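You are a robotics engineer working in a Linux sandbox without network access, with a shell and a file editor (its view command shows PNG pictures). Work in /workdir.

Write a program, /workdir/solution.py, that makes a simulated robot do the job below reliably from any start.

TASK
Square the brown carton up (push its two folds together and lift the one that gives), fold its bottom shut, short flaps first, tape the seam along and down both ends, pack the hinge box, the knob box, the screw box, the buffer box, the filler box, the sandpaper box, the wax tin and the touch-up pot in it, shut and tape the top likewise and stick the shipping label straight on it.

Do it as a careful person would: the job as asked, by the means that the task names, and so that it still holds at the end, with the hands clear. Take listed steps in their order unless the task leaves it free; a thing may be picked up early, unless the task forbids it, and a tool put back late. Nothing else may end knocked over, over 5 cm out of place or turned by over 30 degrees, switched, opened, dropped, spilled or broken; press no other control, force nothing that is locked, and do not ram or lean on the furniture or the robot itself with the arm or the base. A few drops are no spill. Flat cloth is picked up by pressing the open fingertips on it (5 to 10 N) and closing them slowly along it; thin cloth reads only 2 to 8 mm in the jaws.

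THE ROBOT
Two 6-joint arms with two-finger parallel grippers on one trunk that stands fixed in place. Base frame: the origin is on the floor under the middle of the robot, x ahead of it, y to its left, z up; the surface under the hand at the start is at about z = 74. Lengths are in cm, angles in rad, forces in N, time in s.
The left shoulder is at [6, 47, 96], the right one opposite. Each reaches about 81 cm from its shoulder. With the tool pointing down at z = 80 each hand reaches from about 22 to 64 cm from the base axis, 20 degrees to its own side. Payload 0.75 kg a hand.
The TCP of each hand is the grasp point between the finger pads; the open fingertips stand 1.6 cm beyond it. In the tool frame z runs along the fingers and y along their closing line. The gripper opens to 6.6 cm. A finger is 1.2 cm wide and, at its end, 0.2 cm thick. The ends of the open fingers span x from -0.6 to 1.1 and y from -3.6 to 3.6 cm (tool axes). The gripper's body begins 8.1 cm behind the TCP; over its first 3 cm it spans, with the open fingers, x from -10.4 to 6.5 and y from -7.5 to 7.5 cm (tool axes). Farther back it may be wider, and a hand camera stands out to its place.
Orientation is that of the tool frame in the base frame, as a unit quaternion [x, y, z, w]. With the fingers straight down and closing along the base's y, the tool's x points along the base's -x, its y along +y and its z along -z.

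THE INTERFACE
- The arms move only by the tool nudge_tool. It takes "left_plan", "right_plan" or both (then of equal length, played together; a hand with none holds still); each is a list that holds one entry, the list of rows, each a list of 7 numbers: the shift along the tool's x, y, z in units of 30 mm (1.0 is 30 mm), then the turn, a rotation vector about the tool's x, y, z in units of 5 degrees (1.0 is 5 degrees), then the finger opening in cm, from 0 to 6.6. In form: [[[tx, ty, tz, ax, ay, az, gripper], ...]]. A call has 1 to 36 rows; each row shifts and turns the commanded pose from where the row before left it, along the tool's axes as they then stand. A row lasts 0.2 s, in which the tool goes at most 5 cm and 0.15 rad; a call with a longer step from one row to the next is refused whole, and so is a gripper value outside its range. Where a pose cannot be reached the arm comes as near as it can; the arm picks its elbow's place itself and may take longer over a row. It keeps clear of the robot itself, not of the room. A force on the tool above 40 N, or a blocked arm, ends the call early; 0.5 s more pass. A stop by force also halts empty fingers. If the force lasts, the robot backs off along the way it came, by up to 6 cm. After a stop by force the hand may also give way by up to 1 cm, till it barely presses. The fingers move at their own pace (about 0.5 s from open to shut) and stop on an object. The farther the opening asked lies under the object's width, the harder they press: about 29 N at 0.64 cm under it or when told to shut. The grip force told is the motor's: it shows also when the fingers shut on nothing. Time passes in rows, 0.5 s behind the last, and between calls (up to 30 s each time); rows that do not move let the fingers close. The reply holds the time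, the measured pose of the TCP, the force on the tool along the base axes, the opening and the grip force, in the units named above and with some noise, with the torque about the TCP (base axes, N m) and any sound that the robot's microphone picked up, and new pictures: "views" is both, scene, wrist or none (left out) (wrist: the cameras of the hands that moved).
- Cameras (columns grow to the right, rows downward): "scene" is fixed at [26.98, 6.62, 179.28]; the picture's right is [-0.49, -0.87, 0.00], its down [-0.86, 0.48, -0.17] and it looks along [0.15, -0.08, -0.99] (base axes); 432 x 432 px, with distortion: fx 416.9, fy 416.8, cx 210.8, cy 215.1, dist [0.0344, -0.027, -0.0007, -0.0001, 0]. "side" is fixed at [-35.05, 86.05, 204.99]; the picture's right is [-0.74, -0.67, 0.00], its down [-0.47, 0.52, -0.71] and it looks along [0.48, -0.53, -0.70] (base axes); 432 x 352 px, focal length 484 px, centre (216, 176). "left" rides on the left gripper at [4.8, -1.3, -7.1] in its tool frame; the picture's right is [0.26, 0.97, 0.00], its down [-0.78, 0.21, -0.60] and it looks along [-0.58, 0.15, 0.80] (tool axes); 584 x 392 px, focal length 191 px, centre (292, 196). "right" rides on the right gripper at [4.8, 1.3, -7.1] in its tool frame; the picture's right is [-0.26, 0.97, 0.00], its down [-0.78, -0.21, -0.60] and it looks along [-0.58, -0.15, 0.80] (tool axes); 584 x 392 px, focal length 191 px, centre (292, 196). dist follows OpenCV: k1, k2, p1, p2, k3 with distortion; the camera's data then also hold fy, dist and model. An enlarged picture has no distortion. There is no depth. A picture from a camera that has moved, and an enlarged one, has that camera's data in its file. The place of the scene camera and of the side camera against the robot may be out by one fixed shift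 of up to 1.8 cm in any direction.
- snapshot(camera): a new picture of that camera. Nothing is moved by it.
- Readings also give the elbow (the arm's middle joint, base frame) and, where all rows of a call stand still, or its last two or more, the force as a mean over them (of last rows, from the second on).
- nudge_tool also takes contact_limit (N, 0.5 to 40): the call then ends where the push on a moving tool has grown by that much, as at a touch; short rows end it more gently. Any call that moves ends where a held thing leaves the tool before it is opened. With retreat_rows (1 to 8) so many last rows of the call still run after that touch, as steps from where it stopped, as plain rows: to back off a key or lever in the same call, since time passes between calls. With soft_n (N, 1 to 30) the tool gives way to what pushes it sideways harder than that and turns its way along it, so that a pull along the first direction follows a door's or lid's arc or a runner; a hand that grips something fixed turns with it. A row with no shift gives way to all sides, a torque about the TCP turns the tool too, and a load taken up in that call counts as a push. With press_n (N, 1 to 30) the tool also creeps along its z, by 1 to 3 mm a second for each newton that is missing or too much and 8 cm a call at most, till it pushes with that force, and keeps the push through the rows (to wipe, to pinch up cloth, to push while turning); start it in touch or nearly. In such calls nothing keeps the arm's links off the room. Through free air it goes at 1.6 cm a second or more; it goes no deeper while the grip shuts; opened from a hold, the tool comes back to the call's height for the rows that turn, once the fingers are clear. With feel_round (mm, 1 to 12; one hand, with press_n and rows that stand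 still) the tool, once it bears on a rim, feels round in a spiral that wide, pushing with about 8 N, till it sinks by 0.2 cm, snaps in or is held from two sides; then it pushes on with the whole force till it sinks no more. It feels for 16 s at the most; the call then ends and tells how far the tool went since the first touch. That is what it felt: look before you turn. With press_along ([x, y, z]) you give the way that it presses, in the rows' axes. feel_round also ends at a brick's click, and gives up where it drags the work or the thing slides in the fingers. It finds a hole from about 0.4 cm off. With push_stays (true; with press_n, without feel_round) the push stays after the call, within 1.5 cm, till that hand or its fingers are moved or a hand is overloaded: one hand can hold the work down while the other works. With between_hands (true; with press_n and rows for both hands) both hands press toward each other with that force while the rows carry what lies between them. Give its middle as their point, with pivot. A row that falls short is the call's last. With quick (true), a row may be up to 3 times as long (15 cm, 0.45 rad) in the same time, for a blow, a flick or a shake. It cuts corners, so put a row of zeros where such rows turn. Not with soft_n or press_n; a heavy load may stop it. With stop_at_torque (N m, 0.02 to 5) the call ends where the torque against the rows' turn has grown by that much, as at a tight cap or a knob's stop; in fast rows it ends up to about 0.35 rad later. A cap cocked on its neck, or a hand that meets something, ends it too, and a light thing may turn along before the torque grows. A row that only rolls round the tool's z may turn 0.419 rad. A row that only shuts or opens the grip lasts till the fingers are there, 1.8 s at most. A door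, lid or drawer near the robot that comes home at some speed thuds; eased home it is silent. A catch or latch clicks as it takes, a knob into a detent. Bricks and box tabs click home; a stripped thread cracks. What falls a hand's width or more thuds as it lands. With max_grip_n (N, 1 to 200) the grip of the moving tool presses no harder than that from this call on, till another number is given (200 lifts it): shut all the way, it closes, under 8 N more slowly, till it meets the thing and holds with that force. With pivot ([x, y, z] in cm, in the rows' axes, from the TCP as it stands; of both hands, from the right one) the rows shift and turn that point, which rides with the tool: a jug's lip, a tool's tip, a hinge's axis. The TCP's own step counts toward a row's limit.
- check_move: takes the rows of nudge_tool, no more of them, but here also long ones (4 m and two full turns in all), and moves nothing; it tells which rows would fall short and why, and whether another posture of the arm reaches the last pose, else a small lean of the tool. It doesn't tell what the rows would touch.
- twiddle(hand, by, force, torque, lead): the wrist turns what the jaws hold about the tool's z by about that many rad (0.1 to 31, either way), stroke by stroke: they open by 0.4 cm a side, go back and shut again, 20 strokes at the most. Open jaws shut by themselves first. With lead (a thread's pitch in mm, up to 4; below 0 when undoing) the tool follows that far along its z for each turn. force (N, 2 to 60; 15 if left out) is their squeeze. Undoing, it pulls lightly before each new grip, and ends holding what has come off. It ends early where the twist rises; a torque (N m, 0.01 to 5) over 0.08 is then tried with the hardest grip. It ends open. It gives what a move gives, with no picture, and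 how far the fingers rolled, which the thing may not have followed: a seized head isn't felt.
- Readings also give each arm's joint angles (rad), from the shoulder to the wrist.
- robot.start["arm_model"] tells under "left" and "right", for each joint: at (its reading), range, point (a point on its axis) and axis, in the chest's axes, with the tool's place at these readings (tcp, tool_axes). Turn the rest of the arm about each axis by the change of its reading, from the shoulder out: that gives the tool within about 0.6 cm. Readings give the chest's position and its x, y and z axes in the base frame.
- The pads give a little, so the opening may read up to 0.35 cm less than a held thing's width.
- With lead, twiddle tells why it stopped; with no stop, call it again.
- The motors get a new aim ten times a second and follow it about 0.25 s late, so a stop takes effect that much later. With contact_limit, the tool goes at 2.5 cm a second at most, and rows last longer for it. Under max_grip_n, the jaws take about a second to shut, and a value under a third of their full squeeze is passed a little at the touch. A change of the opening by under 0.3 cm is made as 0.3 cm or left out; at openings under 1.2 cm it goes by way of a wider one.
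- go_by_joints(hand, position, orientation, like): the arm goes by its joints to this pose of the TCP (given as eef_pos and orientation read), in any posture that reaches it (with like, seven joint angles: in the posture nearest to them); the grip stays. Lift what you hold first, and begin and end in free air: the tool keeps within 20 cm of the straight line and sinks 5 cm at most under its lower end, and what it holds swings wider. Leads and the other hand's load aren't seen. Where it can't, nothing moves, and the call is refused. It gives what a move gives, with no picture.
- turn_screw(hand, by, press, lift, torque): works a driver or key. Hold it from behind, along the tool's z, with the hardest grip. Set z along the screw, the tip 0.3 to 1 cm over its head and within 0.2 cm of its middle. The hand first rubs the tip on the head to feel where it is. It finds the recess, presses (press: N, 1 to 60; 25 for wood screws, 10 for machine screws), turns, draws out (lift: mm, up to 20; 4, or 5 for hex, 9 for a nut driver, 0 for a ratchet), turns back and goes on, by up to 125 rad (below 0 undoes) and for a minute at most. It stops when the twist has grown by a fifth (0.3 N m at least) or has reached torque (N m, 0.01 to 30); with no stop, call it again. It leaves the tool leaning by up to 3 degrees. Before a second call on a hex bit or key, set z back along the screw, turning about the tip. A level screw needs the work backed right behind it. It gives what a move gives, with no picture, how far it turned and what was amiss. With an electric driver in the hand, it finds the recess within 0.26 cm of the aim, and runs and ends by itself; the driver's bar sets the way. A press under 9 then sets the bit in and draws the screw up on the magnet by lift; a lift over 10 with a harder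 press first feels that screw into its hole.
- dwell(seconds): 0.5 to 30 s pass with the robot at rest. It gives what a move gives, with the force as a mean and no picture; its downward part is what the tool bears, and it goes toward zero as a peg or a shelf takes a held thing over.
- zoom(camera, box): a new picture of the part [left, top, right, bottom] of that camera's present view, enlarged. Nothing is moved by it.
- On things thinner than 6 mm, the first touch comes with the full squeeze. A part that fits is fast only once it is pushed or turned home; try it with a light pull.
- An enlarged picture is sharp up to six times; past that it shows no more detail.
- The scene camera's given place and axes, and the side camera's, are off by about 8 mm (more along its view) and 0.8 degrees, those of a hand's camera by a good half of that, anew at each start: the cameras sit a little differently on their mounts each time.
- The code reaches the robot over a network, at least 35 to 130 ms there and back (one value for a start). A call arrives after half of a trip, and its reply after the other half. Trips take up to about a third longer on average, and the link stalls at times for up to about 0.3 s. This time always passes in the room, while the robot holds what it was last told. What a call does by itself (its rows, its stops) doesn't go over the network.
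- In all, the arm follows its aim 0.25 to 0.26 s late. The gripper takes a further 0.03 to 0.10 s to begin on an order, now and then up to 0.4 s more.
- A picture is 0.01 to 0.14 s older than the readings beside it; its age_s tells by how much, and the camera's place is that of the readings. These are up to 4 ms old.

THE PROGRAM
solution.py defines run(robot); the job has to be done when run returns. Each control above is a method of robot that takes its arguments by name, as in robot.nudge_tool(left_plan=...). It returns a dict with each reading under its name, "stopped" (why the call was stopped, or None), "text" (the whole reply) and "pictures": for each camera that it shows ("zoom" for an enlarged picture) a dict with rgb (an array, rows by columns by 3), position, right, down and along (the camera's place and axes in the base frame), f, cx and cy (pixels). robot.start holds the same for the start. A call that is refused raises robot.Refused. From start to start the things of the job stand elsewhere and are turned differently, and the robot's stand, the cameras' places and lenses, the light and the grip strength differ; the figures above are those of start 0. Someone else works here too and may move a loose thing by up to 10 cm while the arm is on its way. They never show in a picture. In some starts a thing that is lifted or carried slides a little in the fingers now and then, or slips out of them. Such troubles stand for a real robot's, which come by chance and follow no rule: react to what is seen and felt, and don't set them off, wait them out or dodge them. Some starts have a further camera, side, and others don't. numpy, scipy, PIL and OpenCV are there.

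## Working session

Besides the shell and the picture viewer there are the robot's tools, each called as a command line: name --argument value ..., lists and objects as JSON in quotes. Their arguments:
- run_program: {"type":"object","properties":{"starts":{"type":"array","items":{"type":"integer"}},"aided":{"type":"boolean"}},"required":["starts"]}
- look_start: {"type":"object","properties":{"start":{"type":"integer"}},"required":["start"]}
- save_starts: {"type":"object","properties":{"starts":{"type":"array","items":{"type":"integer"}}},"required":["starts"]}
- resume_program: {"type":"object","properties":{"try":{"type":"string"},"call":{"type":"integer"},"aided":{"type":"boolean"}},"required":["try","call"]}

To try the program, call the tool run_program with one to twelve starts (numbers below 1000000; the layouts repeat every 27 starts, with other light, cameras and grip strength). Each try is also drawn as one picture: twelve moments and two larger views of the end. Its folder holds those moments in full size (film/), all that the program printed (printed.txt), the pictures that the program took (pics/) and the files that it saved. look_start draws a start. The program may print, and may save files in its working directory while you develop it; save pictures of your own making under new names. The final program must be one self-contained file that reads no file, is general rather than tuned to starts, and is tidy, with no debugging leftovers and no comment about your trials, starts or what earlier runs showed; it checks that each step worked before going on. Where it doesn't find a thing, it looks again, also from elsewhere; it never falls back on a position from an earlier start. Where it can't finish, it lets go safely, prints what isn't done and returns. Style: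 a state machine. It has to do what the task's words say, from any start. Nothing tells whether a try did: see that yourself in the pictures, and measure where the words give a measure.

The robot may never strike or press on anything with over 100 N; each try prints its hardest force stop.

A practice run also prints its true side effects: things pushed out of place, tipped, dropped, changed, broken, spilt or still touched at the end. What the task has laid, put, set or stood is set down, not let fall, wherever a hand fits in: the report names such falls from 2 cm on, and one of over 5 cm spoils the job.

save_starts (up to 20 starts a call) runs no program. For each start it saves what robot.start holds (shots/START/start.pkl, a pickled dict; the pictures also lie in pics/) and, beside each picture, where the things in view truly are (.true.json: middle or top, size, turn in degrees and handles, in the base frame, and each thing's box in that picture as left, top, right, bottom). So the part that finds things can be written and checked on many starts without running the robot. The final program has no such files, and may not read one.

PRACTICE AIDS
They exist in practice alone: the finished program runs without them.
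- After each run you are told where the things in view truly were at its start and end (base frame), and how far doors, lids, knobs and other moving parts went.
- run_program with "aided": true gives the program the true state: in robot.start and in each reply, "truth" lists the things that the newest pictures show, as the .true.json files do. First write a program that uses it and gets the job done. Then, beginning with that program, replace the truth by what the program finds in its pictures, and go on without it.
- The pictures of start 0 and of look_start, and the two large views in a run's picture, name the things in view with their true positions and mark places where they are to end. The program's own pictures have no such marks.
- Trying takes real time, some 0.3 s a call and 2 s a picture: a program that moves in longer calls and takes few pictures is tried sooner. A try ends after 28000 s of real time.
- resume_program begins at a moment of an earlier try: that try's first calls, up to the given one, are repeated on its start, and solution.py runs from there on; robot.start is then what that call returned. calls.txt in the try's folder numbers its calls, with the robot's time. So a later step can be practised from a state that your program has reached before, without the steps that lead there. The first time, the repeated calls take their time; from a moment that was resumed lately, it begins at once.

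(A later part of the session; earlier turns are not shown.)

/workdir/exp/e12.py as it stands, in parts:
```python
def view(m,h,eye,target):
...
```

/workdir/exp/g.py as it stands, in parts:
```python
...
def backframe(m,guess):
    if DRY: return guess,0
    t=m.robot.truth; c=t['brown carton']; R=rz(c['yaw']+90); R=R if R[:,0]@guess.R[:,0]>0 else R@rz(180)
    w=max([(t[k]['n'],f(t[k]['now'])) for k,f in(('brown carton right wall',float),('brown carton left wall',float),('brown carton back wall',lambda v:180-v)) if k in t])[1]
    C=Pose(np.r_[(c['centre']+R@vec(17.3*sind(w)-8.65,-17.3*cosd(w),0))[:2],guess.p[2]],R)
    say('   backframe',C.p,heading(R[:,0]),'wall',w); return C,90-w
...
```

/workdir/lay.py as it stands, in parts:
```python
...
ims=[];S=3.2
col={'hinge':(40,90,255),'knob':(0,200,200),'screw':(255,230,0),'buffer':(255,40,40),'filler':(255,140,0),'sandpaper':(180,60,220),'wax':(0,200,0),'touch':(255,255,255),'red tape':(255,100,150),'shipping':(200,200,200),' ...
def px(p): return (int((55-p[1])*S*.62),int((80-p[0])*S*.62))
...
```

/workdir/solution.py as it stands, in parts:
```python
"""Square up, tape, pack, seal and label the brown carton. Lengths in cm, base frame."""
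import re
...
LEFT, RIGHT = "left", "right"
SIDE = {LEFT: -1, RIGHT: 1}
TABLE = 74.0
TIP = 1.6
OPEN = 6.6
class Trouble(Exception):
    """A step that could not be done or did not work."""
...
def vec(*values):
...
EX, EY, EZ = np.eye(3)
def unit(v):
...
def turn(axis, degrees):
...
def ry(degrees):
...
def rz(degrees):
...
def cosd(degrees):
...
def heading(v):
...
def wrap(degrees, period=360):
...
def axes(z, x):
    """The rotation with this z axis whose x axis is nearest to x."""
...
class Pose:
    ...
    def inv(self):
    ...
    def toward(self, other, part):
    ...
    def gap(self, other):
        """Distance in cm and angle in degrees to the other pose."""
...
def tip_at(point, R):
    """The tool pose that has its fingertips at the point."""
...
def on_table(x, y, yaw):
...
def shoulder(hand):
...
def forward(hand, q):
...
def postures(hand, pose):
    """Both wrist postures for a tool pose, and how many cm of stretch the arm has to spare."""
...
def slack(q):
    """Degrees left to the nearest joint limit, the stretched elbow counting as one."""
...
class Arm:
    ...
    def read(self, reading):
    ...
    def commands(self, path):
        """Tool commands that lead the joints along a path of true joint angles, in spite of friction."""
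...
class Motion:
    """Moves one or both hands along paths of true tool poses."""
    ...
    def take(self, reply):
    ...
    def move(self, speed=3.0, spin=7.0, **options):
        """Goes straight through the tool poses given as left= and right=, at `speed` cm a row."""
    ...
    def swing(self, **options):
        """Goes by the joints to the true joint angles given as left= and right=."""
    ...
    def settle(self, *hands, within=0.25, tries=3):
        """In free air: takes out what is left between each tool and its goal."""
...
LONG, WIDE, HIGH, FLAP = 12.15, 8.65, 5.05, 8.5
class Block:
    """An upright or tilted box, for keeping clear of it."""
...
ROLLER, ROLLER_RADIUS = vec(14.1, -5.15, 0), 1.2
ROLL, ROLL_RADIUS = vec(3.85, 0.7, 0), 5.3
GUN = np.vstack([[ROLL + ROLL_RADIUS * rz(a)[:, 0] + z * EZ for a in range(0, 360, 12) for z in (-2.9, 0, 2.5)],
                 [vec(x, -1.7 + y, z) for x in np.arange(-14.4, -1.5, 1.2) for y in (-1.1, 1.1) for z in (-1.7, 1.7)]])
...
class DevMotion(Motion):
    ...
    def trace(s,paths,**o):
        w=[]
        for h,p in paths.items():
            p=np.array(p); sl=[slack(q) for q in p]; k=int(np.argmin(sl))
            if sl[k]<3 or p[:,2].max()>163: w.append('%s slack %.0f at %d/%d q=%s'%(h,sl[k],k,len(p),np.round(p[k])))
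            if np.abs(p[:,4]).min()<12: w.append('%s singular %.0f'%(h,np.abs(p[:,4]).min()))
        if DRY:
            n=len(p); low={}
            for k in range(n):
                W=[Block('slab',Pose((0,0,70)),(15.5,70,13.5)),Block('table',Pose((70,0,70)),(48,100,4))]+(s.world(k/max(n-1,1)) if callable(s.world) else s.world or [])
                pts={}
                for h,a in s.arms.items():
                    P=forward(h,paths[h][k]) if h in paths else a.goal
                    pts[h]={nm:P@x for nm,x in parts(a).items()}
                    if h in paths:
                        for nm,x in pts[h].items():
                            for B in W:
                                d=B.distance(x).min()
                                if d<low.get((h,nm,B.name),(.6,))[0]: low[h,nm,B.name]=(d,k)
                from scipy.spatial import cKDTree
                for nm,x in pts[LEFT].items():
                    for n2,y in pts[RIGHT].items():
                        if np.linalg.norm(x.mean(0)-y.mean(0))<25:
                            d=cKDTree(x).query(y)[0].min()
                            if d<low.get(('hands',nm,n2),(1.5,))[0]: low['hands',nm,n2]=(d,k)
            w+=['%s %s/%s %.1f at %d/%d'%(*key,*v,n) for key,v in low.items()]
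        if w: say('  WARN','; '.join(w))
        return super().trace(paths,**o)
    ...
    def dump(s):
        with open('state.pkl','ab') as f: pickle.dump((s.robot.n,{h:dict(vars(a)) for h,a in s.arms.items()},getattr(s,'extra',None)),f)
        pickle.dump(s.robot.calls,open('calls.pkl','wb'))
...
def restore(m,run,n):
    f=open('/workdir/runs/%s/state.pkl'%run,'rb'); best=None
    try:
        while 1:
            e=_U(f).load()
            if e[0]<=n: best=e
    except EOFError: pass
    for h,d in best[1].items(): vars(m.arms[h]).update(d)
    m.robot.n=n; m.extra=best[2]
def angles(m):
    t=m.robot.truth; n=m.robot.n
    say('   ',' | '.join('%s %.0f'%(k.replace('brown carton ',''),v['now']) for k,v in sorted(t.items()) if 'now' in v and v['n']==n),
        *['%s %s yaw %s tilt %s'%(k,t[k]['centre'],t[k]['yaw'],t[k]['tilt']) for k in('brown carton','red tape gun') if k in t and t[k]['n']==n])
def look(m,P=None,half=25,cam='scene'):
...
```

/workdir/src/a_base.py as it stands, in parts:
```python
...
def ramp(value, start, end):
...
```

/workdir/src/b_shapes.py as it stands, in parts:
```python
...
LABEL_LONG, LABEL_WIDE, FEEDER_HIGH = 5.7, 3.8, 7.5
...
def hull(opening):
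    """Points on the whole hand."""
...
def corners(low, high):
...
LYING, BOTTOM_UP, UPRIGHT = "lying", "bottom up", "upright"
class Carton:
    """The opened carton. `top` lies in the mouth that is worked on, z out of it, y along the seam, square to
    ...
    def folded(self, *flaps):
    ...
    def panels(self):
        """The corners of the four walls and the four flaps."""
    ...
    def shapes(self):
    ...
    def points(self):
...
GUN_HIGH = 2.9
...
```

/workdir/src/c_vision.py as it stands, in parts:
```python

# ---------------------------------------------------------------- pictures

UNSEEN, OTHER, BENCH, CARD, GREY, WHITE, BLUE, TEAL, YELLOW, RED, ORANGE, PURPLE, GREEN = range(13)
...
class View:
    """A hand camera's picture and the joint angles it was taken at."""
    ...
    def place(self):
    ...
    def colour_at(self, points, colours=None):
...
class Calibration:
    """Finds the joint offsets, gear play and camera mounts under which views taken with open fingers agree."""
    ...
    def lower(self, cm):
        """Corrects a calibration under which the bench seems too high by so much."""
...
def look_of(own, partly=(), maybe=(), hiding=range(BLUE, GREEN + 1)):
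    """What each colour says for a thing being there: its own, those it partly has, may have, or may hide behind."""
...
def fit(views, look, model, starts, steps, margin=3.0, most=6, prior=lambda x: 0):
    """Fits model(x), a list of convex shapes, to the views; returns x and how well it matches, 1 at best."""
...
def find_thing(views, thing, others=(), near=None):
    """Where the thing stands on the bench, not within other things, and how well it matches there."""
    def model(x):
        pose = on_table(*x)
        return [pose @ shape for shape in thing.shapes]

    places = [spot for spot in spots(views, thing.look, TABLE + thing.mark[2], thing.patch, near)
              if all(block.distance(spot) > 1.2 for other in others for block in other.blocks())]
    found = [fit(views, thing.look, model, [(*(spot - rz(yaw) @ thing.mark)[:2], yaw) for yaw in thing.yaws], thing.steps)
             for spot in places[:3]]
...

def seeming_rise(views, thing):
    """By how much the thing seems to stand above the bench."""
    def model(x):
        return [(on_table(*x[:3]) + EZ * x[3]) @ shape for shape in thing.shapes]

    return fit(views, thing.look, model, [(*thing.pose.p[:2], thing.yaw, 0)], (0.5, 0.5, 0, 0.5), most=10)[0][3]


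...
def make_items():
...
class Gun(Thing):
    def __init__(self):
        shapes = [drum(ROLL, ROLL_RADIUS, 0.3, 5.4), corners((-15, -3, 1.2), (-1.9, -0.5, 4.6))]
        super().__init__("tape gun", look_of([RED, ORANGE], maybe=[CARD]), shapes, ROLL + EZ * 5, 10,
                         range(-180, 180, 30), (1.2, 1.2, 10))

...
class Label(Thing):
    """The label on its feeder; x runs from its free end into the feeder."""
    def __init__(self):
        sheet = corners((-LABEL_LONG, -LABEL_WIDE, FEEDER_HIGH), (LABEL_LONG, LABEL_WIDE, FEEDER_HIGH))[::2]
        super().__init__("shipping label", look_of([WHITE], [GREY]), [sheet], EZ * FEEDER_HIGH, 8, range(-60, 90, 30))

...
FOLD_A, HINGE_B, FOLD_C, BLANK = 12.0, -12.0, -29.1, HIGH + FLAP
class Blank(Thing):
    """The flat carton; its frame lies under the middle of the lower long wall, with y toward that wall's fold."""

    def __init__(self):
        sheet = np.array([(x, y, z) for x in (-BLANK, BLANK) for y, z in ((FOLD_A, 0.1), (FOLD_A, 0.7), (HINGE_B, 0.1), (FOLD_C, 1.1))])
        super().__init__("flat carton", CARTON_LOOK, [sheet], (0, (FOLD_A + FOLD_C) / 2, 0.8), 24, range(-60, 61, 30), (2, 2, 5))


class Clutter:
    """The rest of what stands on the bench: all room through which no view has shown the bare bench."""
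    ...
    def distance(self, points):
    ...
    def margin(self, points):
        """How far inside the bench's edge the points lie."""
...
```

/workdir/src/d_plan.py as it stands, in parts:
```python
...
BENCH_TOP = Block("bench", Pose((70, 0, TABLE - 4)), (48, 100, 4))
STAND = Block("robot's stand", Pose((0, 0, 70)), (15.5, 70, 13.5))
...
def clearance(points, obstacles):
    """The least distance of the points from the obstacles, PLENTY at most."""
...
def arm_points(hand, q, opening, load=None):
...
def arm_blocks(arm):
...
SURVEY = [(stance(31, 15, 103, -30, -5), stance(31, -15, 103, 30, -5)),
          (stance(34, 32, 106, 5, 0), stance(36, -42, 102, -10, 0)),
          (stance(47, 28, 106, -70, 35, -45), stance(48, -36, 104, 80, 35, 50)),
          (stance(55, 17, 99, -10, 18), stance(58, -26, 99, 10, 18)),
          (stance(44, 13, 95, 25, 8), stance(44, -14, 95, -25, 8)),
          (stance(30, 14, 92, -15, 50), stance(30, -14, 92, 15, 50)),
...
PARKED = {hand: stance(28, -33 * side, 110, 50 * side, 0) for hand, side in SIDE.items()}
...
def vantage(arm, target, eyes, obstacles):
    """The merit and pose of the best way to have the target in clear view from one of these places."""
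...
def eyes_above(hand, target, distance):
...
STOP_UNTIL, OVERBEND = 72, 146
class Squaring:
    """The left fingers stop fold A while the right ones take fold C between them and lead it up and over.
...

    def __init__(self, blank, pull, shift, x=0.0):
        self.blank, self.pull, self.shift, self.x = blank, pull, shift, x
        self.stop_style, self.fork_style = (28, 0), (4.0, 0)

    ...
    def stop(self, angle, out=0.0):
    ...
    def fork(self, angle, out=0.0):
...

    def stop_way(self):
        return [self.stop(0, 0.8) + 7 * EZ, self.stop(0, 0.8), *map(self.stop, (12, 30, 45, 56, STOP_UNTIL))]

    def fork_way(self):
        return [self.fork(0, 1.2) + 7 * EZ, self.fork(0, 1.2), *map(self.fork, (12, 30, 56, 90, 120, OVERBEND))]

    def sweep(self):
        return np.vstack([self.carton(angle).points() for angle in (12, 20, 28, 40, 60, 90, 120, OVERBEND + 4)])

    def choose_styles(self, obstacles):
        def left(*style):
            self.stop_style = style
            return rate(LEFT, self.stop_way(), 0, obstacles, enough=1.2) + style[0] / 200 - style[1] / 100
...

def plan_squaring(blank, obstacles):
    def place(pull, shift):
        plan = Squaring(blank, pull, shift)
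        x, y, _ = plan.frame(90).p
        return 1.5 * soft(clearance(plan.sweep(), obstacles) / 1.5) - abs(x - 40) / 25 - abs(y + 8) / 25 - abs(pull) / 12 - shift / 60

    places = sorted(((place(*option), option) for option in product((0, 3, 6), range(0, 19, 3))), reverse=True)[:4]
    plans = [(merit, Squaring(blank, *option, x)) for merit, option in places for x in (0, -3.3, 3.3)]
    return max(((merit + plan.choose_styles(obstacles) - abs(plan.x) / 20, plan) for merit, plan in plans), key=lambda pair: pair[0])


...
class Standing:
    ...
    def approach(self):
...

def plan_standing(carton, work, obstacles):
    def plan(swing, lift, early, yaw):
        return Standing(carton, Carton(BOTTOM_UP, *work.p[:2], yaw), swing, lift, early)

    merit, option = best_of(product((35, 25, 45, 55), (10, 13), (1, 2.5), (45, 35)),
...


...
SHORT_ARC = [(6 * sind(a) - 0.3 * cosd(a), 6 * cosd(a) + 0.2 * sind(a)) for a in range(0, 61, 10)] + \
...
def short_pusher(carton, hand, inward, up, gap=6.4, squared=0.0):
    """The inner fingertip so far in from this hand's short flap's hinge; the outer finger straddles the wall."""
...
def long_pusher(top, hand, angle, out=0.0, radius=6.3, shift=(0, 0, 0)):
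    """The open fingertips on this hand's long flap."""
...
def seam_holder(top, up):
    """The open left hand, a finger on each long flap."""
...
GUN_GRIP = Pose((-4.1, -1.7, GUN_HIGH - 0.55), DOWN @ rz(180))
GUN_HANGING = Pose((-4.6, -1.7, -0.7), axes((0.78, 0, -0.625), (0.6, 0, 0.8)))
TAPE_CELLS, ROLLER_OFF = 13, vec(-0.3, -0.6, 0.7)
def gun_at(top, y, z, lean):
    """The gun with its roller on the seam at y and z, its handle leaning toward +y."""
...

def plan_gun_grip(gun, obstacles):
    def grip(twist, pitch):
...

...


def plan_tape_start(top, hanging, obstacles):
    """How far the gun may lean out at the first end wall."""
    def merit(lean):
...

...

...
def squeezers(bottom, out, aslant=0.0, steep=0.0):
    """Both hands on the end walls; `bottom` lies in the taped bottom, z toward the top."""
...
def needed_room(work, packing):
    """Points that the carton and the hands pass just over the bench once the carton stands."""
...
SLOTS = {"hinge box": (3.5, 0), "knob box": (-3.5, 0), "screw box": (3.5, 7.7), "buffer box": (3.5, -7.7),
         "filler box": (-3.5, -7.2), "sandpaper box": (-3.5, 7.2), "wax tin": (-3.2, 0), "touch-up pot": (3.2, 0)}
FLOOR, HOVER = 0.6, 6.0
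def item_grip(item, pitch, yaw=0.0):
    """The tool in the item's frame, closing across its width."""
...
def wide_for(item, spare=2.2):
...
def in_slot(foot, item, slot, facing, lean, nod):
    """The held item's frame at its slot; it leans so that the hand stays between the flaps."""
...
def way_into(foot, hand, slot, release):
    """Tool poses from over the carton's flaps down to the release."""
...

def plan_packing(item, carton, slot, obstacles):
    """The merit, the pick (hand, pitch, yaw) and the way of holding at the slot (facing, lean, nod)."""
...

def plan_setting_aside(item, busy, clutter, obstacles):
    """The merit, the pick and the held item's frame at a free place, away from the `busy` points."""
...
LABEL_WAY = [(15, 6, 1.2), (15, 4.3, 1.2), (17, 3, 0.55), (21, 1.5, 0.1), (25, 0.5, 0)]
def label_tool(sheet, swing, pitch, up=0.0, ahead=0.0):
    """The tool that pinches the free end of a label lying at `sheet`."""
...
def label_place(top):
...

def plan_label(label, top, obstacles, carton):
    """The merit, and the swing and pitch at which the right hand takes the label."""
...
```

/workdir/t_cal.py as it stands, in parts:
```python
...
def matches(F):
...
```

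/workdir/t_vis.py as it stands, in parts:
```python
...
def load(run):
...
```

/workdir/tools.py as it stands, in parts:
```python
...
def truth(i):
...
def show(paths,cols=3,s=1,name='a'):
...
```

```bash
cd /workdir && python3 - <<'E'
s=open('src/d_plan.py').read()
s=s.replace('''    def __init__(self, blank, pull, shift, x=0.0):
        self.blank, self.pull, self.shift, self.x = blank, pull, shift, x
''','''    def __init__(self, blank, start, pull, shift, x=0.0):
        self.blank, self.start, self.pull, self.shift, self.x = blank, start, pull, shift, x
''')
s=s.replace('''    def stop_way(self):
        return [self.stop(0, 0.8) + 7 * EZ, self.stop(0, 0.8), *map(self.stop, (12, 30, 45, 56, STOP_UNTIL))]

    def fork_way(self):
        return [self.fork(0, 1.2) + 7 * EZ, self.fork(0, 1.2), *map(self.fork, (12, 30, 56, 90, 120, OVERBEND))]

    def sweep(self):
        return np.vstack([self.carton(angle).points() for angle in (12, 20, 28, 40, 60, 90, 120, OVERBEND + 4)])
''','''    def stop_way(self):
        beside = self.stop(self.start, 0.8)
        return [beside + 7 * EZ, beside, *(self.stop(a) for a in (12, 30, 45, 56, STOP_UNTIL) if a > self.start)]

    def fork_way(self):
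        beside = self.fork(0, 1.2) if self.start == 0 else self.fork(self.start).ahead(-1)
        above = beside + 7 * EZ if self.start == 0 else beside.ahead(-6)
        return [above, beside, *(self.fork(a) for a in (12, 30, 56, 90, 120, OVERBEND) if a > self.start)]

    def sweep(self):
        return np.vstack([self.carton(a).points() for a in (12, 20, 28, 40, 60, 90, 120, OVERBEND + 4) if a > self.start])
''')
s=s.replace("def plan_squaring(blank, obstacles):","def plan_squaring(blank, start, obstacles):").replace("Squaring(blank, pull, shift)","Squaring(blank, start, pull, shift)").replace("Squaring(blank, *option, x)","Squaring(blank, start, *option, x)")
s=s.replace("    places = sorted(((place(*option), option) for option in product((0, 3, 6), range(0, 19, 3))), reverse=True)[:4]\n","    options = product((0, 3, 6), range(0, 19, 3)) if start == 0 else [(0, 0)]\n    places = sorted(((place(*option), option) for option in options), reverse=True)[:4]\n")
open('src/d_plan.py','w').write(s)
s=open('src/c_vision.py').read()
s=s.replace('''def seeming_rise(''','''def fit_hanging_gun(views, gun, tool, hanging):
    """The tool's pose in the frame of the gun that it holds, and how well that matches."""
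    def changed(x):
        return Pose(hanging.p + vec(x[0], 0, x[1]), rz(x[3]) @ ry(x[2]) @ hanging.R)

    def model(x):
        pose = tool @ changed(x).inv() @ Pose(-GUN_HIGH * EZ)
        return [pose @ shape for shape in gun.shapes]

    x, match = fit(views, gun.look, model, [(0, 0, pivot, 0) for pivot in (0, 15)], (0.8, 0.4, 5, 2), margin=6,
                   prior=lambda x: 40 * ((x / vec(1.5, 0.5, 10, 2)) ** 2).sum())
    return changed(x), match


def seeming_rise(''')
s=s.replace('''    def model(x):
        pose = on_table(*x)
        return [pose @ shape for shape in thing.shapes]

    x, match = fit(views, thing.look, model, [(*thing.pose.p[:2], thing.yaw)], np.array(thing.steps) * 0.6)
    return on_table(*x), match
''','''    def placed(x):
        return Pose((*x[:2], thing.pose.p[2]), rz(x[2]))

    x, match = fit(views, thing.look, lambda x: [placed(x) @ shape for shape in thing.shapes],
                   [(*thing.pose.p[:2], thing.yaw)], np.array(thing.steps) * 0.7)
    return placed(x), match
''')
open('src/c_vision.py','w').write(s)
E
cat > src/e_job.py <<'E'


# ---------------------------------------------------------------- hands and eyes

FOUND = 0.35


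class Worker:
    """Knows what stands where, looks again when needed, and moves the arms clear of it all."""

    def __init__(self, robot):
        self.robot, self.motion = robot, Motion(robot)
        self.arms = self.motion.arms
        self.blank, self.gun, self.label, self.items = Blank(), Gun(), Label(), make_items()
        self.on_bench = [self.blank, self.gun, self.label, *self.items.values()]
        self.packed = {}
        self.carton = self.clutter = None

    def obstacles(self, *without):
        things = [thing for thing in (*self.on_bench, self.carton) if thing is not None and thing not in without]
        blocks = [STAND, self.clutter] + [block for thing in things for block in thing.blocks()]
        if self.carton not in without:
            blocks += [Block.around(name, self.carton.foot @ pose, self.items[name].shapes[0]) for name, pose in self.packed.items()]
        return blocks

    def go(self, **options):
        stopped = self.motion.move(**options)
        if stopped:
            raise Trouble(stopped)

    def push(self, speed=1.0, **options):
        self.go(speed=speed, free=False, **options)

    def jaws(self, **openings):
        if self.motion.jaws(rows=4, **openings):
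            self.motion.jaws(rows=3, **openings)

    def travel(self, hand, pose, grip=None, posture=0):
        """Goes to the pose by a free way."""
        arm, other = self.arms[hand], self.arms[LEFT if hand == RIGHT else RIGHT]
        arm.grip = arm.grip if grip is None else grip
        path = route(arm, postures(hand, pose)[0][posture], self.obstacles() + arm_blocks(other) + [BENCH_TOP])
        stopped = self.motion.trace({hand: path}, free=arm.load is None)
        if stopped:
            raise Trouble(stopped)

    def park(self, *hands):
        for hand in hands:
            if self.arms[hand].goal.gap(PARKED[hand])[0] > 1:
                self.travel(hand, PARKED[hand], OPEN)

    def see(self, *hands):
        """New views of these hands' cameras; follows up loose things that have left their places."""
        views = [View(self.arms[hand], self.robot.snapshot(camera=hand)["pictures"][hand]) for hand in hands]
        for thing in self.on_bench:
            patch = thing.pose @ (thing.mark + corners((-1, -1, 0), (1, 1, 0)))
            if any((view.colour_at(patch) == BENCH).mean() > 0.7 for view in views):
                self.search(thing, views, thing.pose.p)
        return views

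    def look_at(self, hand, target, eyes):
        other = self.arms[LEFT if hand == RIGHT else RIGHT]
        merit, pose = vantage(self.arms[hand], target, eyes, self.obstacles() + arm_blocks(other) + [BENCH_TOP])
        if merit < 0:
            return []
        self.travel(hand, pose, OPEN)
        return self.see(hand)

    def search(self, thing, views, near=None):
        others = [other for other in self.on_bench if other.pose and other not in (thing, self.blank) and thing is not self.blank]
        pose, match = find_thing(views, thing, others, near)
        if match > FOUND:
            thing.pose = pose
        return match > FOUND

    def follow(self, thing, views):
        """Measures the thing anew in these views; tells whether they show it near its place."""
        pose, match = refit(views, thing)
        if match > FOUND + 0.1 and pose.gap(thing.pose)[0] < 2.5:
            thing.pose = pose
            return True
        return self.search(thing, views, thing.pose.p)

    def locate(self, thing, views=()):
        """Finds the thing: in these views, else from above its last place, else all over the bench."""
        views = list(views)
        if views and self.follow(thing, views):
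            return
        free = [hand for hand in SIDE if self.arms[hand].load is None]
        target = thing.pose @ thing.mark
        for hand in sorted(free, key=lambda hand: np.linalg.norm(shoulder(hand) - target)):
            views += self.look_at(hand, target, eyes_above(hand, target, 32))
            self.park(hand)
            if self.follow(thing, views):
                return
        for hand, x, y in product(free, (35, 55), (35, 10, -15)):
            target = vec(x, -y * SIDE[hand], TABLE)
            views += self.look_at(hand, target, eyes_above(hand, target, 34))
            if y == -15:
                self.park(hand)
        if not self.search(thing, views):
            raise Trouble(f"the {thing.name} is nowhere to be seen")

    def view_carton(self, hands, leans):
        target = self.carton.points().mean(axis=0)
        views = []
        for hand, lean in product(hands, leans):
            home = heading(shoulder(hand) - target)
            views += self.look_at(hand, target, [target + rz(home + aside) @ ry(lean) @ EZ * distance
                                                 for aside in (-25, 0, 25) for distance in (34, 38)])
        return views

    def measure_carton(self, *guesses, hands=tuple(SIDE), loose=(12, 12, 12, 12)):
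        """Looks at the carton, which should be about like one of the guesses."""
        self.carton = guesses[0]
        views = self.view_carton(hands, (28, 52))
        found, match = fit_carton(views, guesses, loose)
        if match < 0.6:
            views += self.view_carton(hands, (40, 65))
            around = [Carton(guess.stance, *(guess.values + vec(dx, dy, turn_, 0, 0, 0, 0, 0))) for guess in guesses[:1]
                      for dx, dy in ((0, 0), (7, 0), (0, 7), (-7, 0), (0, -7)) for turn_ in (-25, 25)]
            found, match = fit_carton(views, [*guesses, *around], loose)
        if match < 0.5:
            raise Trouble("the carton does not look as it should")
        self.carton = found
        return views

    def holds(self, hand, least, most):
        return least < self.arms[hand].opening < most


# ---------------------------------------------------------------- the job

class Job(Worker):
    """The state machine: each state is a method that does one step, checks it and names the next state."""

    def __init__(self, robot):
        super().__init__(robot)
        self.work = self.packing = self.gun_home = self.hanging = self.taken = None
        self.opened = 0
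        self.pinching = False
        self.undone = ["squaring the carton", "shutting the bottom", "taping the bottom", "turning the carton over",
                       "packing", "shutting the top", "taping the top", "labelling"]

    def tick(self, step):
        step = step.format("top" if self.carton.stance == UPRIGHT else "bottom")
        if step in self.undone:
            self.undone.remove(step)

    def survey(self):
        """Calibrates the arms by their cameras and finds everything on the bench."""
        views = []
        for rise, aside in ((0, 0), (4, 10), (8, -10)):
            for poses in SURVEY:
                goals = {hand: postures(hand, Pose(pose.p + rise * EZ, rz(aside * SIDE[hand]) @ pose.R))[0][0]
                         for hand, pose in zip(SIDE, poses)}
                self.motion.swing(**goals, views="wrist")
                views += [View(arm, self.motion.reply["pictures"][hand]) for hand, arm in self.arms.items()]
            calibration = Calibration(views)
            if calibration.agreeing > 300 and all([self.search(thing, views) for thing in self.on_bench]):
                break
        else:
            raise Trouble("not found: " + ", ".join(thing.name for thing in self.on_bench if thing.pose is None))
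        calibration.lower(np.median([seeming_rise(views, item) for item in self.items.values()]))
        for thing in self.on_bench:
            self.follow(thing, views)
        self.clutter = Clutter(views, self.on_bench)
        self.choose_workplace()
        return "clear"

    def choose_workplace(self):
        """The carton is taped and packed where both arms reach best, as far as the bench's edge allows."""
        edge = 35 - self.clutter.margin(np.array([(35, -6, TABLE)]))[0]
        ahead = np.clip(edge - 23.5, 0, 3)
        self.work, self.packing = on_table(35.3 + ahead, -8, 55), on_table(33 + ahead, -5, 8)
        self.gun_home = self.gun.pose

    def clear(self):
        """Sets aside the goods that lie where the carton will stand or where it is to be squared."""
        self.make_room()
        for _ in range(3):
            merit, plan = plan_squaring(self.blank.pose, 0, self.obstacles(self.blank))
            swept = np.vstack([plan.sweep(), *(pose @ hull(0) for pose in plan.stop_way())])
            room, name = min((clearance(swept, item.blocks()), item.name) for item in self.items.values())
            if room > 0.5:
                break
            self.set_aside([self.items[name]], swept[swept[:, 2] < TABLE + 6])
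        return "square"

    def make_room(self):
        busy = needed_room(self.work, self.packing)
        for _ in range(10):
            blocking = [item for item in self.items.values() if item in self.on_bench and clearance(busy, item.blocks()) < 0.9]
            if not blocking:
                return
            self.set_aside(blocking)

    def set_aside(self, items, *busy):
        """Moves the one of these items that is best to take to a free place."""
        busy = np.vstack([needed_room(self.work, self.packing), *busy])
        if self.blank in self.on_bench:
            busy = np.vstack([busy, self.blank.pose @ np.mgrid[-16:17:2, FOLD_C - 8:FOLD_A + 5:2, 0:1].reshape(3, -1).T])
        plans = [(plan_setting_aside(item, busy, self.clutter, self.obstacles(item)), item) for item in items]
        (_, pick, place), item = max(plans, key=lambda plan: plan[0][0])
        if pick is None:
            raise Trouble(f"there is no way to set the {item.name} aside")
        if self.pick(item, *pick):
            self.put_down(item, pick[0], place @ item_grip(item, pick[1]), place)

    def pick(self, item, hand, pitch, yaw):
        """Takes the item up; tells False if it is not where the plan had it."""
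        arm, grip, planned = self.arms[hand], item_grip(item, pitch, yaw), item.pose
        self.park(LEFT if hand == RIGHT else RIGHT)
        self.travel(hand, item.pose @ grip + HOVER * EZ, wide_for(item))
        self.motion.settle(hand)
        self.locate(item, self.see(hand))
        if item.round:
            item.pose = Pose(item.pose.p, planned.R)
        cm, degrees = item.pose.gap(planned)
        if cm > 1.5 or degrees > 10 or arm.goal.gap(planned @ grip + HOVER * EZ)[0] > 1:
            return False
        grasp = item.pose @ grip
        self.go(**{hand: [grasp + 4.5 * EZ, grasp]}, speed=1.3)
        self.motion.settle(hand, tries=1)
        self.jaws(**{hand: 0})
        if not self.holds(hand, item.width - 0.9, max(item.width, item.length if item.length < 6 else 0) + 0.6):
            raise Trouble(f"the fingers missed the {item.name}")
        self.on_bench.remove(item)
        self.taken = item, hand, grasp
        arm.load = item_grip(item, pitch).inv() @ item.shapes[0]
        self.push(**{hand: grasp + HOVER * EZ}, speed=1.5)
        return True

    def let_go(self, item, hand, spare):
        if not self.holds(hand, item.width - 1.2, OPEN):
            raise Trouble(f"the {item.name} slipped out")
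        self.arms[hand].load = self.taken = None
        self.jaws(**{hand: wide_for(item, spare)})

    def put_down(self, item, hand, release, place):
        self.travel(hand, release + HOVER * EZ)
        self.motion.settle(hand)
        self.push(**{hand: release + 0.1 * EZ}, speed=1.2)
        self.let_go(item, hand, 2.2)
        item.pose = place
        self.on_bench.append(item)
        self.push(**{hand: release + HOVER * EZ}, speed=2)
        self.locate(item, self.see(hand))

    def square(self):
        """Pushes the two folds together, lifts the right one and bends the carton well past square."""
        opened, blank = self.opened, self.blank.pose
        plan = plan_squaring(blank, opened, self.obstacles(self.blank, self.carton))[1]
        for hand, way, grip in ((RIGHT, plan.fork_way(), plan.fork_style[0]), (LEFT, plan.stop_way(), 0)):
            self.travel(hand, way[0], grip)
        if not opened:
            self.locate(self.blank, self.view_blank(plan))
            if max(self.blank.pose.gap(blank)[0] - 1.5, self.blank.pose.gap(blank)[1] - 4) > 0:
                return "clear"
        self.motion.settle(LEFT, RIGHT)
        self.push(left=plan.stop_way()[1], right=plan.fork_way()[1], speed=1.5)
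        if self.blank in self.on_bench:
            self.on_bench.remove(self.blank)
        self.carton = plan.carton(85)
        angles = np.linspace(opened, max(opened, STOP_UNTIL), 19)
        self.push(left=list(map(plan.stop, angles)), right=list(map(plan.fork, angles)), speed=1.2)
        self.push(left=self.arms[LEFT].goal + plan.blank.R @ vec(0, 2, 7), speed=2)
        self.park(LEFT)
        self.push(right=list(map(plan.fork, np.linspace(angles[-1], OVERBEND, 15))), speed=1.5)
        self.robot.dwell(seconds=6)
        self.push(right=[*map(plan.fork, np.linspace(OVERBEND, 88, 12)), plan.fork(88).ahead(-6)], speed=1.5)
        return "assess"

    def view_blank(self, plan):
        return self.see(LEFT, RIGHT)

    def assess(self):
        """Finds out how the carton lies or stands before its bottom is shut."""
        last = self.carton or Squaring(self.blank.pose, 0, 0, 0).carton(45)
        self.carton = last
        views = self.view_carton(SIDE, (28, 52))
        x, y, yaw = last.values[:3]
        turns = (0,) if last.stance == LYING else range(-45, 136, 45)
        fits = [fit_carton(views, [Carton(LYING, x, y, yaw + by, shear) for by in turns for shear in (10, 45)], (0, 0, 0, 0))]
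        if last.stance == BOTTOM_UP:
            fits.append(fit_carton(views, [last, last.folded(80, 80, 0, 0)]))
        self.carton, match = max(fits, key=lambda one: one[1])
        self.pinching = False
        if match < 0.5:
            raise Trouble("the carton does not look as it should")
        if self.carton.stance == BOTTOM_UP:
            return "fold_short"
        angle = 90 - self.carton.shear
        if angle > 68:
            self.tick("squaring the carton")
            return "stand"
        self.blank.pose = self.carton.foot @ Pose((0, 2 * WIDE * cosd(angle), 0))
        self.opened = angle if angle > 14 else 0
        raise Trouble("the carton fell flat again")

    def stand(self):
        """Stands the carton bottom up; the left hand keeps hold of its flap."""
        self.make_room()
        self.park(RIGHT)
        plan = plan_standing(self.carton, self.work, self.obstacles(self.carton))[1]
        near, grasp = plan.approach()
        self.travel(LEFT, near, 4)
        self.motion.settle(LEFT)
        self.go(left=grasp, speed=1.5)
        self.jaws(left=0)
        self.carton = plan.goal
        carry = plan.carry()
        self.push(left=carry[0], speed=1.5)
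        self.push(left=carry[1:], speed=2, spin=5)
        self.push(left=[plan.goal.top @ plan.held, plan.goal.top @ plan.pinch])
        self.pinching = True
        self.measure_carton(Carton(BOTTOM_UP, *plan.goal.values[:3], plan.carton.shear), hands=[RIGHT])
        return "fold_short"

    def clamp_short_flaps(self, *hands):
        """Folds these hands' short flaps in and shuts the fingers over flap and wall."""
        carton = self.carton
        for hand in hands:
            self.travel(hand, short_pusher(carton, hand, -3, 15), 6.4)
        self.go(**{hand: short_pusher(carton, hand, -2.5, 6) for hand in hands})
        self.push(**{hand: [short_pusher(carton, hand, *step, squared=ramp(k, 0, 6) * (hand == RIGHT))
                            for k, step in enumerate(SHORT_ARC)] for hand in hands})
        for hand in hands:
            self.arms[hand].grip = 4.5
        self.push(**{hand: short_pusher(carton, hand, 2.6, -4.3, 4.5, hand == RIGHT) for hand in hands})
        self.jaws(**dict.fromkeys(hands, 0))

    def fold_short(self):
        """Folds both short flaps far in and, holding by them, moves the carton to where it is taped."""
        if self.pinching:
            self.clamp_short_flaps(RIGHT)
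            self.jaws(left=3)
            self.pinching = False
            self.push(left=self.arms[LEFT].goal.ahead(-6), speed=2)
            self.measure_carton(Carton(BOTTOM_UP, *self.carton.values[:3], 2, 170, 0, 0, 0), hands=[LEFT], loose=(0, 12, 12, 12))
            self.clamp_short_flaps(LEFT)
        else:
            self.clamp_short_flaps(LEFT, RIGHT)
        stance, first = self.carton.stance, self.carton.top
        self.carton = goal = Carton(stance, *self.work.p[:2], heading(self.work.R[:, 0]), 0, 85, 85, 0, 0)
        lift = 0.8 * EZ * (stance == BOTTOM_UP)
        tops = [first.toward(goal.top, part) + lift * (part < 1) for part in np.linspace(0.1, 1, 10)]
        self.push(**{hand: [top @ first.inv() @ arm.goal for top in tops] for hand, arm in self.arms.items()}, spin=3)
        self.robot.dwell(seconds=15 if stance == UPRIGHT else 4)
        self.jaws(left=5, right=5)
        self.push(**{hand: [arm.goal + 4 * EZ, arm.goal + goal.top.R @ vec(0, -3 * SIDE[hand], 15)]
                     for hand, arm in self.arms.items()}, speed=2)
        self.measure_carton(goal, goal.folded(20, 85, 0, 0), goal.folded(85, 20, 0, 0))
        if min(self.carton.flaps[:2]) < 45:
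            raise Trouble("a short flap sprang back")
        return "fold_long"

    def fold_long(self):
        """Creases both long flaps over the short ones."""
        top = self.carton.top
        first = dict(zip((RIGHT, LEFT), np.clip(self.carton.flaps[2:], -15, 40)))
        for hand in SIDE:
            self.travel(hand, long_pusher(top, hand, first[hand], 3, shift=(0, -9 * SIDE[hand], 5)), 6.4)
        self.go(**{hand: long_pusher(top, hand, first[hand], 1.5) for hand in SIDE})
        self.push(**{hand: [long_pusher(top, hand, angle) for angle in np.linspace(first[hand], 95, 8)] for hand in SIDE}, speed=1.2)
        self.robot.dwell(seconds=10)
        self.push(**{hand: [*(long_pusher(top, hand, angle) for angle in (75, 60, 45)),
                            long_pusher(top, hand, 40, 1, shift=(0, -7 * SIDE[hand], 5))] for hand in SIDE}, speed=2)
        self.measure_carton(self.carton.folded(88, 88, 50, 50), loose=(0, 0, 12, 12))
        if min(self.carton.flaps[2:]) < 33:
            raise Trouble("a long flap sprang back")
        self.tick("shutting the {}")
        return "fetch_gun"

    def fetch_gun(self):
        """Takes the tape gun by its handle; it swings in the fingers till it hangs against them."""
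        arm, planned = self.arms[RIGHT], self.gun.pose
        grip = plan_gun_grip(planned, self.obstacles(self.gun))[1]
        self.travel(RIGHT, planned @ grip + 13 * EZ, 5)
        self.locate(self.gun, self.see(RIGHT))
        if max(self.gun.pose.gap(planned)[0] - 2, self.gun.pose.gap(planned)[1] - 8) > 0:
            return "fetch_gun"
        grasp = self.gun.pose @ grip
        self.travel(RIGHT, grasp + 6 * EZ, 5)
        self.motion.settle(RIGHT)
        self.go(right=grasp, speed=1.2)
        self.jaws(right=0)
        if not self.holds(RIGHT, 1.6, 3):
            raise Trouble("the fingers missed the tape gun")
        self.on_bench.remove(self.gun)
        self.taken = self.gun, RIGHT, self.gun_home @ grip
        arm.load = GUN_HANGING.inv() @ GUN
        self.push(right=[grasp + self.gun.pose.R @ vec(-4, 0, up) for up in (12, 18)], speed=1.2)
        self.travel(RIGHT, gun_at(self.carton.top, -18, 3, -25) @ GUN_HANGING)
        self.motion.settle(RIGHT)
        self.hanging = self.measure_gun()
        return "tape"

    def measure_gun(self):
        tool = self.arms[RIGHT].pose
        target = tool @ GUN_HANGING.inv() @ ROLL
        views = self.see(RIGHT) + self.look_at(LEFT, target, [target + self.carton.top.R @ vec(x, 30, z) for x in (0, 10) for z in (8, 16)])
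        hanging, match = fit_hanging_gun(views, self.gun, tool, GUN_HANGING)
        if match < FOUND or hanging.gap(GUN_HANGING)[1] > 20:
            raise Trouble("the tape gun does not hang right")
        return hanging

    def tape(self):
        """Rolls the tape up one end wall, along the seam and down the other; each length is heard to leave the roll."""
        top, left, heard = self.carton.top, self.arms[LEFT], self.motion.heard
        heard.clear()

        def roll(*way, speed=0.8):
            self.push(right=[gun_at(top, *step) @ self.hanging for step in way], speed=speed, spin=5)

        def stick(count, y, z, lean, normal, depth):
            for more, along in ((0, 0), (0.4, 0), (0.8, 0), (0.8, 0.9), (0.8, -0.9), (1.3, 0), (1.8, 0)):
                roll((*(vec(y, z) - vec(*normal) * (depth + more) + vec(normal[1], -normal[0]) * along), lean))
                if heard["rip"] >= count:
                    return depth + more
            raise Trouble("the tape does not stick")

        self.travel(LEFT, seam_holder(top, 10), OPEN)
        self.push(left=seam_holder(top, -1.8))
        lean = plan_tape_start(top, self.hanging, self.obstacles(self.carton))
        roll((-17, 0, lean), (-15.3, -4, lean), speed=2)
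        depth = stick(1, -13.6, -4, lean, (-1, 0), 0.9)
        roll((-14, -3, lean), (-14, -0.7, lean))
        stick(2, -13.6, -0.7, lean, (-1, 0), depth)
        roll((-14.5, 0, lean), (-14.5, 3.3, -28), (-10.8, 3.3, -15), speed=1.4)
        depth = 1.2
        for k in range(TAPE_CELLS - 4):
            if k == 5:
                self.go(left=[left.goal + 5 * EZ, left.goal + top.R @ vec(3, 2, 7), long_pusher(top, LEFT, 90, 3, 3)])
                self.push(left=long_pusher(top, LEFT, 90, -2.8, 3))
            depth = stick(3 + k, -10.8 + 2.7 * k, 1.5, -15 + 0.47 * k * k, (0, 1), depth)
        roll((11.5, 2.5, 25), (15, 2.5, 50), (14.7, -0.7, 58), speed=1.4)
        depth = stick(TAPE_CELLS - 1, 13.6, -0.7, 58, (1, 0), 1.3)
        roll((13.8, -1, 58), (13.8, -3.6, 58))
        depth = stick(TAPE_CELLS, 13.6, -3.6, 58, (1, 0), depth)
        for lean in (45, 38, 30, 22):
            roll((13.6 - depth, -3.8, lean))
            if heard["snap"]:
                break
        else:
            raise Trouble("the tape does not tear off")
        roll((16, -4, lean), (16, 4, 20), speed=1.5)
        self.carton = self.carton.folded(90, 90, 90, 90)
        self.tick("taping the {}")
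        self.push(left=[left.goal + 5 * EZ, left.goal + vec(-3, 16, 14)], right=[gun_at(top, 8, 6, 10) @ self.hanging], speed=3)
        return "return_gun"

    def return_gun(self):
        """Lays the gun back; it turns level again as it comes down."""
        self.park(LEFT)
        grasp = self.taken[2]
        self.travel(RIGHT, grasp + 17 * EZ)
        self.push(right=[grasp + 11.5 * EZ, grasp])
        self.arms[RIGHT].load = self.taken = None
        self.jaws(right=5)
        self.gun.pose = self.gun_home
        self.on_bench.append(self.gun)
        self.push(right=grasp + 13 * EZ, speed=2.5)
        self.locate(self.gun, self.see(RIGHT))
        return "check_seam"

    def check_seam(self):
        self.measure_carton(self.carton.folded(90, 90, 88, 88), self.carton.folded(90, 90, 50, 50), loose=(0, 0, 12, 12))
        if min(self.carton.flaps[2:]) < 62:
            raise Trouble("the seam is open")
        self.carton = self.carton.folded(90, 90, 90, 90)
        return "turn_over" if self.carton.stance == BOTTOM_UP else "take_label"

    def turn_over(self):
        """Squeezes the carton between both hands, turns it upright and sets it down for packing."""
        self.make_room()
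        left, right = self.arms.values()
        bottom, goal, middle, out = self.carton.top @ Pose(R=ry(180)), self.packing, Pose((0, 0, 6.5)), -0.9

        def carry(*steps, **options):
            nonlocal out
            way = [squeezers(pose, out, *style) for pose, *style in steps]
            self.push(**{hand: [poses[hand] for poses in way] for hand in SIDE}, **options)
            out += np.clip((self.squeeze() - 22) / 25, -0.4, 0.4)

        for hand, pose in squeezers(bottom, 4, 1).items():
            self.travel(hand, pose + 8 * EZ, 5)
        self.go(**squeezers(bottom, 1.8, 1))
        self.motion.settle(LEFT, RIGHT)
        for _ in range(2):
            carry((bottom, 1), speed=0.8)
        lifted = bottom @ middle + 1.8 * EZ
        swung = Pose((*goal.p[:2], lifted.p[2]), goal.R @ ry(180))
        high = Pose((*goal.p[:2], TABLE + 20), swung.R)
        carry((lifted @ middle.inv(), 1))
        for parts in np.linspace(0.1, 1, 10).reshape(2, -1):
            carry(*[(lifted.toward(swung, part) @ middle.inv(), 1 - part) for part in parts], speed=1.5, spin=5)
        carry((high @ middle.inv(),), speed=1.5)
        self.carton = Carton(UPRIGHT, *goal.p[:2], heading(goal.R[:, 0]))
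        for angles in np.arange(10, 181, 10).reshape(2, -1):
            carry(*[(high @ Pose(R=ry(angle)) @ middle.inv(),) for angle in angles], speed=3)
        carry((goal + 6.5 * EZ,), speed=1.5)
        for parts in np.linspace(1 / 6, 1, 6).reshape(2, -1):
            carry(*[(goal + (6.5 - 4.5 * part) * EZ, 0, part) for part in parts], speed=1.5, spin=4)
        sag = (left.pose.p - left.goal.p + right.pose.p - right.goal.p) / 2
        carry((goal + (0.3 * EZ - sag), 0, 1), speed=0.8)
        self.push(**squeezers(goal, 3, 0, 1), speed=0.8)
        self.go(**squeezers(goal + 12 * EZ, 7, 0, 1))
        self.measure_carton(self.carton)
        self.tick("turning the carton over")
        return "pack"

    def squeeze(self):
        left, right = self.arms.values()
        return (left.force - right.force) @ unit(left.tip - right.tip) / 2

    def slot(self, item):
        """Where the item goes in the carton: on the floor, or on what is there already."""
        x, y = SLOTS[item.name]
        for name, pose in self.packed.items():
            if np.hypot(*(vec(*SLOTS[name]) - (x, y))) < 2:
                return (*np.clip(pose.p[:2], (-4, -1), (4, 1)), FLOOR + self.items[name].height)
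        return x, y, FLOOR

    def pack(self):
        """Packs the next item: the first of the list that can be taken well."""
        plans = []
        for item in (item for item in self.items.values() if item.name not in self.packed):
            plans.append((plan_packing(item, self.carton, self.slot(item), self.obstacles(item)), item))
            if plans[-1][0][0] > 1.2:
                break
        if not plans:
            self.tick("packing")
            self.measure_carton(self.carton)
            return "fold_short"
        (merit, pick, style), item = max(plans, key=lambda plan: plan[0][0])
        if merit < 0:
            self.set_aside([item for _, item in plans])
        elif self.pick(item, *pick):
            self.stow(item, pick[0], pick[1], style)
        return "pack"

    def stow(self, item, hand, pitch, style):
        slot, foot = self.slot(item), self.carton.foot
        over, inside, release = way_into(foot, hand, slot, in_slot(foot, item, slot, *style) @ item_grip(item, pitch))
        self.travel(hand, over)
        self.push(**{hand: inside}, speed=2)
        self.motion.settle(hand)
        self.push(**{hand: release + 0.3 * EZ}, speed=1.2)
        self.let_go(item, hand, 1.2)
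        item.pose = foot @ Pose(slot, rz(90))
        self.packed[item.name] = foot.inv() @ item.pose
        self.push(**{hand: [inside, over]}, speed=2)
        self.check_stowed(item, hand)

    def check_stowed(self, item, hand):
        pose, match = refit(self.see(hand), item)
        if match > FOUND:
            self.packed[item.name] = self.carton.foot.inv() @ pose

    def take_label(self):
        """Pinches the label's free end and lifts it off the feeder."""
        self.park(LEFT)
        target = self.label.pose @ self.label.mark
        self.locate(self.label, self.look_at(RIGHT, target, eyes_above(RIGHT, target, 20)))
        feeder = self.label.blocks()[:1]
        self.swing, pitch = plan_label(self.label.pose, self.carton.top, self.obstacles(self.label, self.carton) + feeder,
                                       self.carton.blocks())[1]
        sheet = self.label.pose + FEEDER_HIGH * EZ
        pinch, back = label_tool(sheet, self.swing, pitch), sheet.R @ rz(self.swing) @ -EX
        self.travel(RIGHT, pinch + 3.5 * back + 6 * EZ, 2.5, 1)
        self.go(right=pinch + 3.5 * back, speed=2)
        self.motion.settle(RIGHT)
        self.go(right=pinch, speed=1)
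        self.jaws(right=0)
        self.push(right=pinch + 1.5 * EZ, speed=0.6)
        self.push(right=[pinch + back + 5 * EZ, pinch + 4 * back + 12 * EZ], speed=1.2)
        self.label.look = look_of([])
        return "lay_label"

    def lay_label(self):
        """Lowers the label's drooping far end onto the top, lays the rest after it and draws the fingers off."""
        sheet = label_place(self.carton.top)

        def tool(*step):
            return label_tool(sheet, self.swing, *step)

        self.push(right=tool(15, 12, 1.2), speed=2)
        self.motion.settle(RIGHT)
        self.see(RIGHT)
        self.push(right=[tool(*step) for step in LABEL_WAY[:2]], speed=1.2)
        self.push(right=[tool(*step) for step in LABEL_WAY[2:]], speed=0.6, spin=3)
        self.arms[RIGHT].grip = 1.4
        self.motion.move(right=[tool(25, 1.1)] * 3, free=False)
        self.push(right=tool(25, 1.1, -2), speed=0.5)
        self.push(right=[tool(25, 2.5, -6), tool(25, 10, -8)], speed=1.5)
        return "press_label"

    def press_label(self):
        """Presses the label down from end to end and looks that it lies straight."""
        top = self.carton.top
        sheet = self.find_laid_label()
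        self.park(LEFT)
        dabs = [sheet @ tip_at((x, 0, 0), axes(-EZ, sheet.R.T @ top.R @ -EX)) for x in (4, 0, -4)]
        self.travel(RIGHT, dabs[0] + 5 * EZ, 2.6)
        for dab in dabs:
            self.go(right=dab + 1.5 * EZ, speed=2)
            self.push(right=[dab + -1.1 * EZ] * 3, speed=0.8)
            self.push(right=dab + 1.5 * EZ)
        self.go(right=dabs[-1] + 8 * EZ)
        if abs(wrap(heading((top.inv() @ self.find_laid_label()).R[:, 1]), 90)) > 10:
            raise Trouble("the label lies askew")
        self.tick("labelling")
        return "finish"

    def find_laid_label(self):
        top = self.carton.top
        self.label.pose, feeder = label_place(top) + -FEEDER_HIGH * EZ, self.label.pose
        target = top @ vec(3, 0, 0)
        laid, self.label.pose = self.label.pose, feeder
        views = self.look_at(LEFT, target, eyes_above(LEFT, target, 26))
        seen = Label()
        seen.pose = laid
        pose, match = refit(views, seen)
        if match < FOUND:
            raise Trouble("the label is not on the carton")
        return pose + FEEDER_HIGH * EZ

    def finish(self):
        self.park(RIGHT, LEFT)
        return "done"
E
cat > src/dev.py <<'E'


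# ---- development helpers
import pickle, time, os, sys, types, traceback, copy
_mod=types.ModuleType('devmod'); sys.modules['devmod']=_mod
for _k,_v in list(globals().items()):
    if isinstance(_v,type) and _v.__module__==__name__: _v.__module__='devmod'; setattr(_mod,_k,_v)
np.set_printoptions(precision=2,suppress=True,linewidth=250)
DRY=os.environ.get('DRY')
LOG=open('log.txt','w',buffering=1)
def say(*a): print(re.sub(r'\[ +','[',re.sub(r'(?<=\S) +',' ',' '.join(map(str,a)))),file=LOG)
NAMES={'flat carton':'brown carton','tape gun':'red tape gun'}
class Rec:
    def __init__(s,robot):
        s.r=robot; s.start=robot.start; s.Refused=robot.Refused; s.n=0; s.truth={}; s.see(robot.start); s.clock=0
    def see(s,r):
        s.clock=r.get('clock',getattr(s,'clock',0))
        for t in r.get('truth') or []: s.truth[t['name']]=dict(t,n=s.n)
    def __getattr__(s,name):
        if name.startswith('__'): raise AttributeError
        f=getattr(s.r,name)
        def g(**k):
            r=f(**k); s.n+=1; s.see(r); return r
        return g
def logged(name,show):
    f=globals()[name]
    def g(*a,**k):
        t=time.time(); r=f(*a,**k); say('  PLAN',name,show(r,*a),'%.1fs'%(time.time()-t)); return r
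    globals()[name]=g
logged('plan_squaring',lambda r,*a:'%.2f pull %s shift %s x %s stop %s fork %s'%(r[0],r[1].pull,r[1].shift,r[1].x,r[1].stop_style,r[1].fork_style))
logged('plan_standing',lambda r,*a:'%.2f lift %s early %s yaw %s swing %.0f'%(r[0],r[1].lift,r[1].early,r[1].goal.values[2],np.degrees(np.arcsin(-r[1].pinch.R[1,2]))))
logged('plan_gun_grip',lambda r,*a:'%.2f off %.0f'%(r[0],r[1].gap(GUN_GRIP)[1]))
logged('plan_tape_start',lambda r,*a:r)
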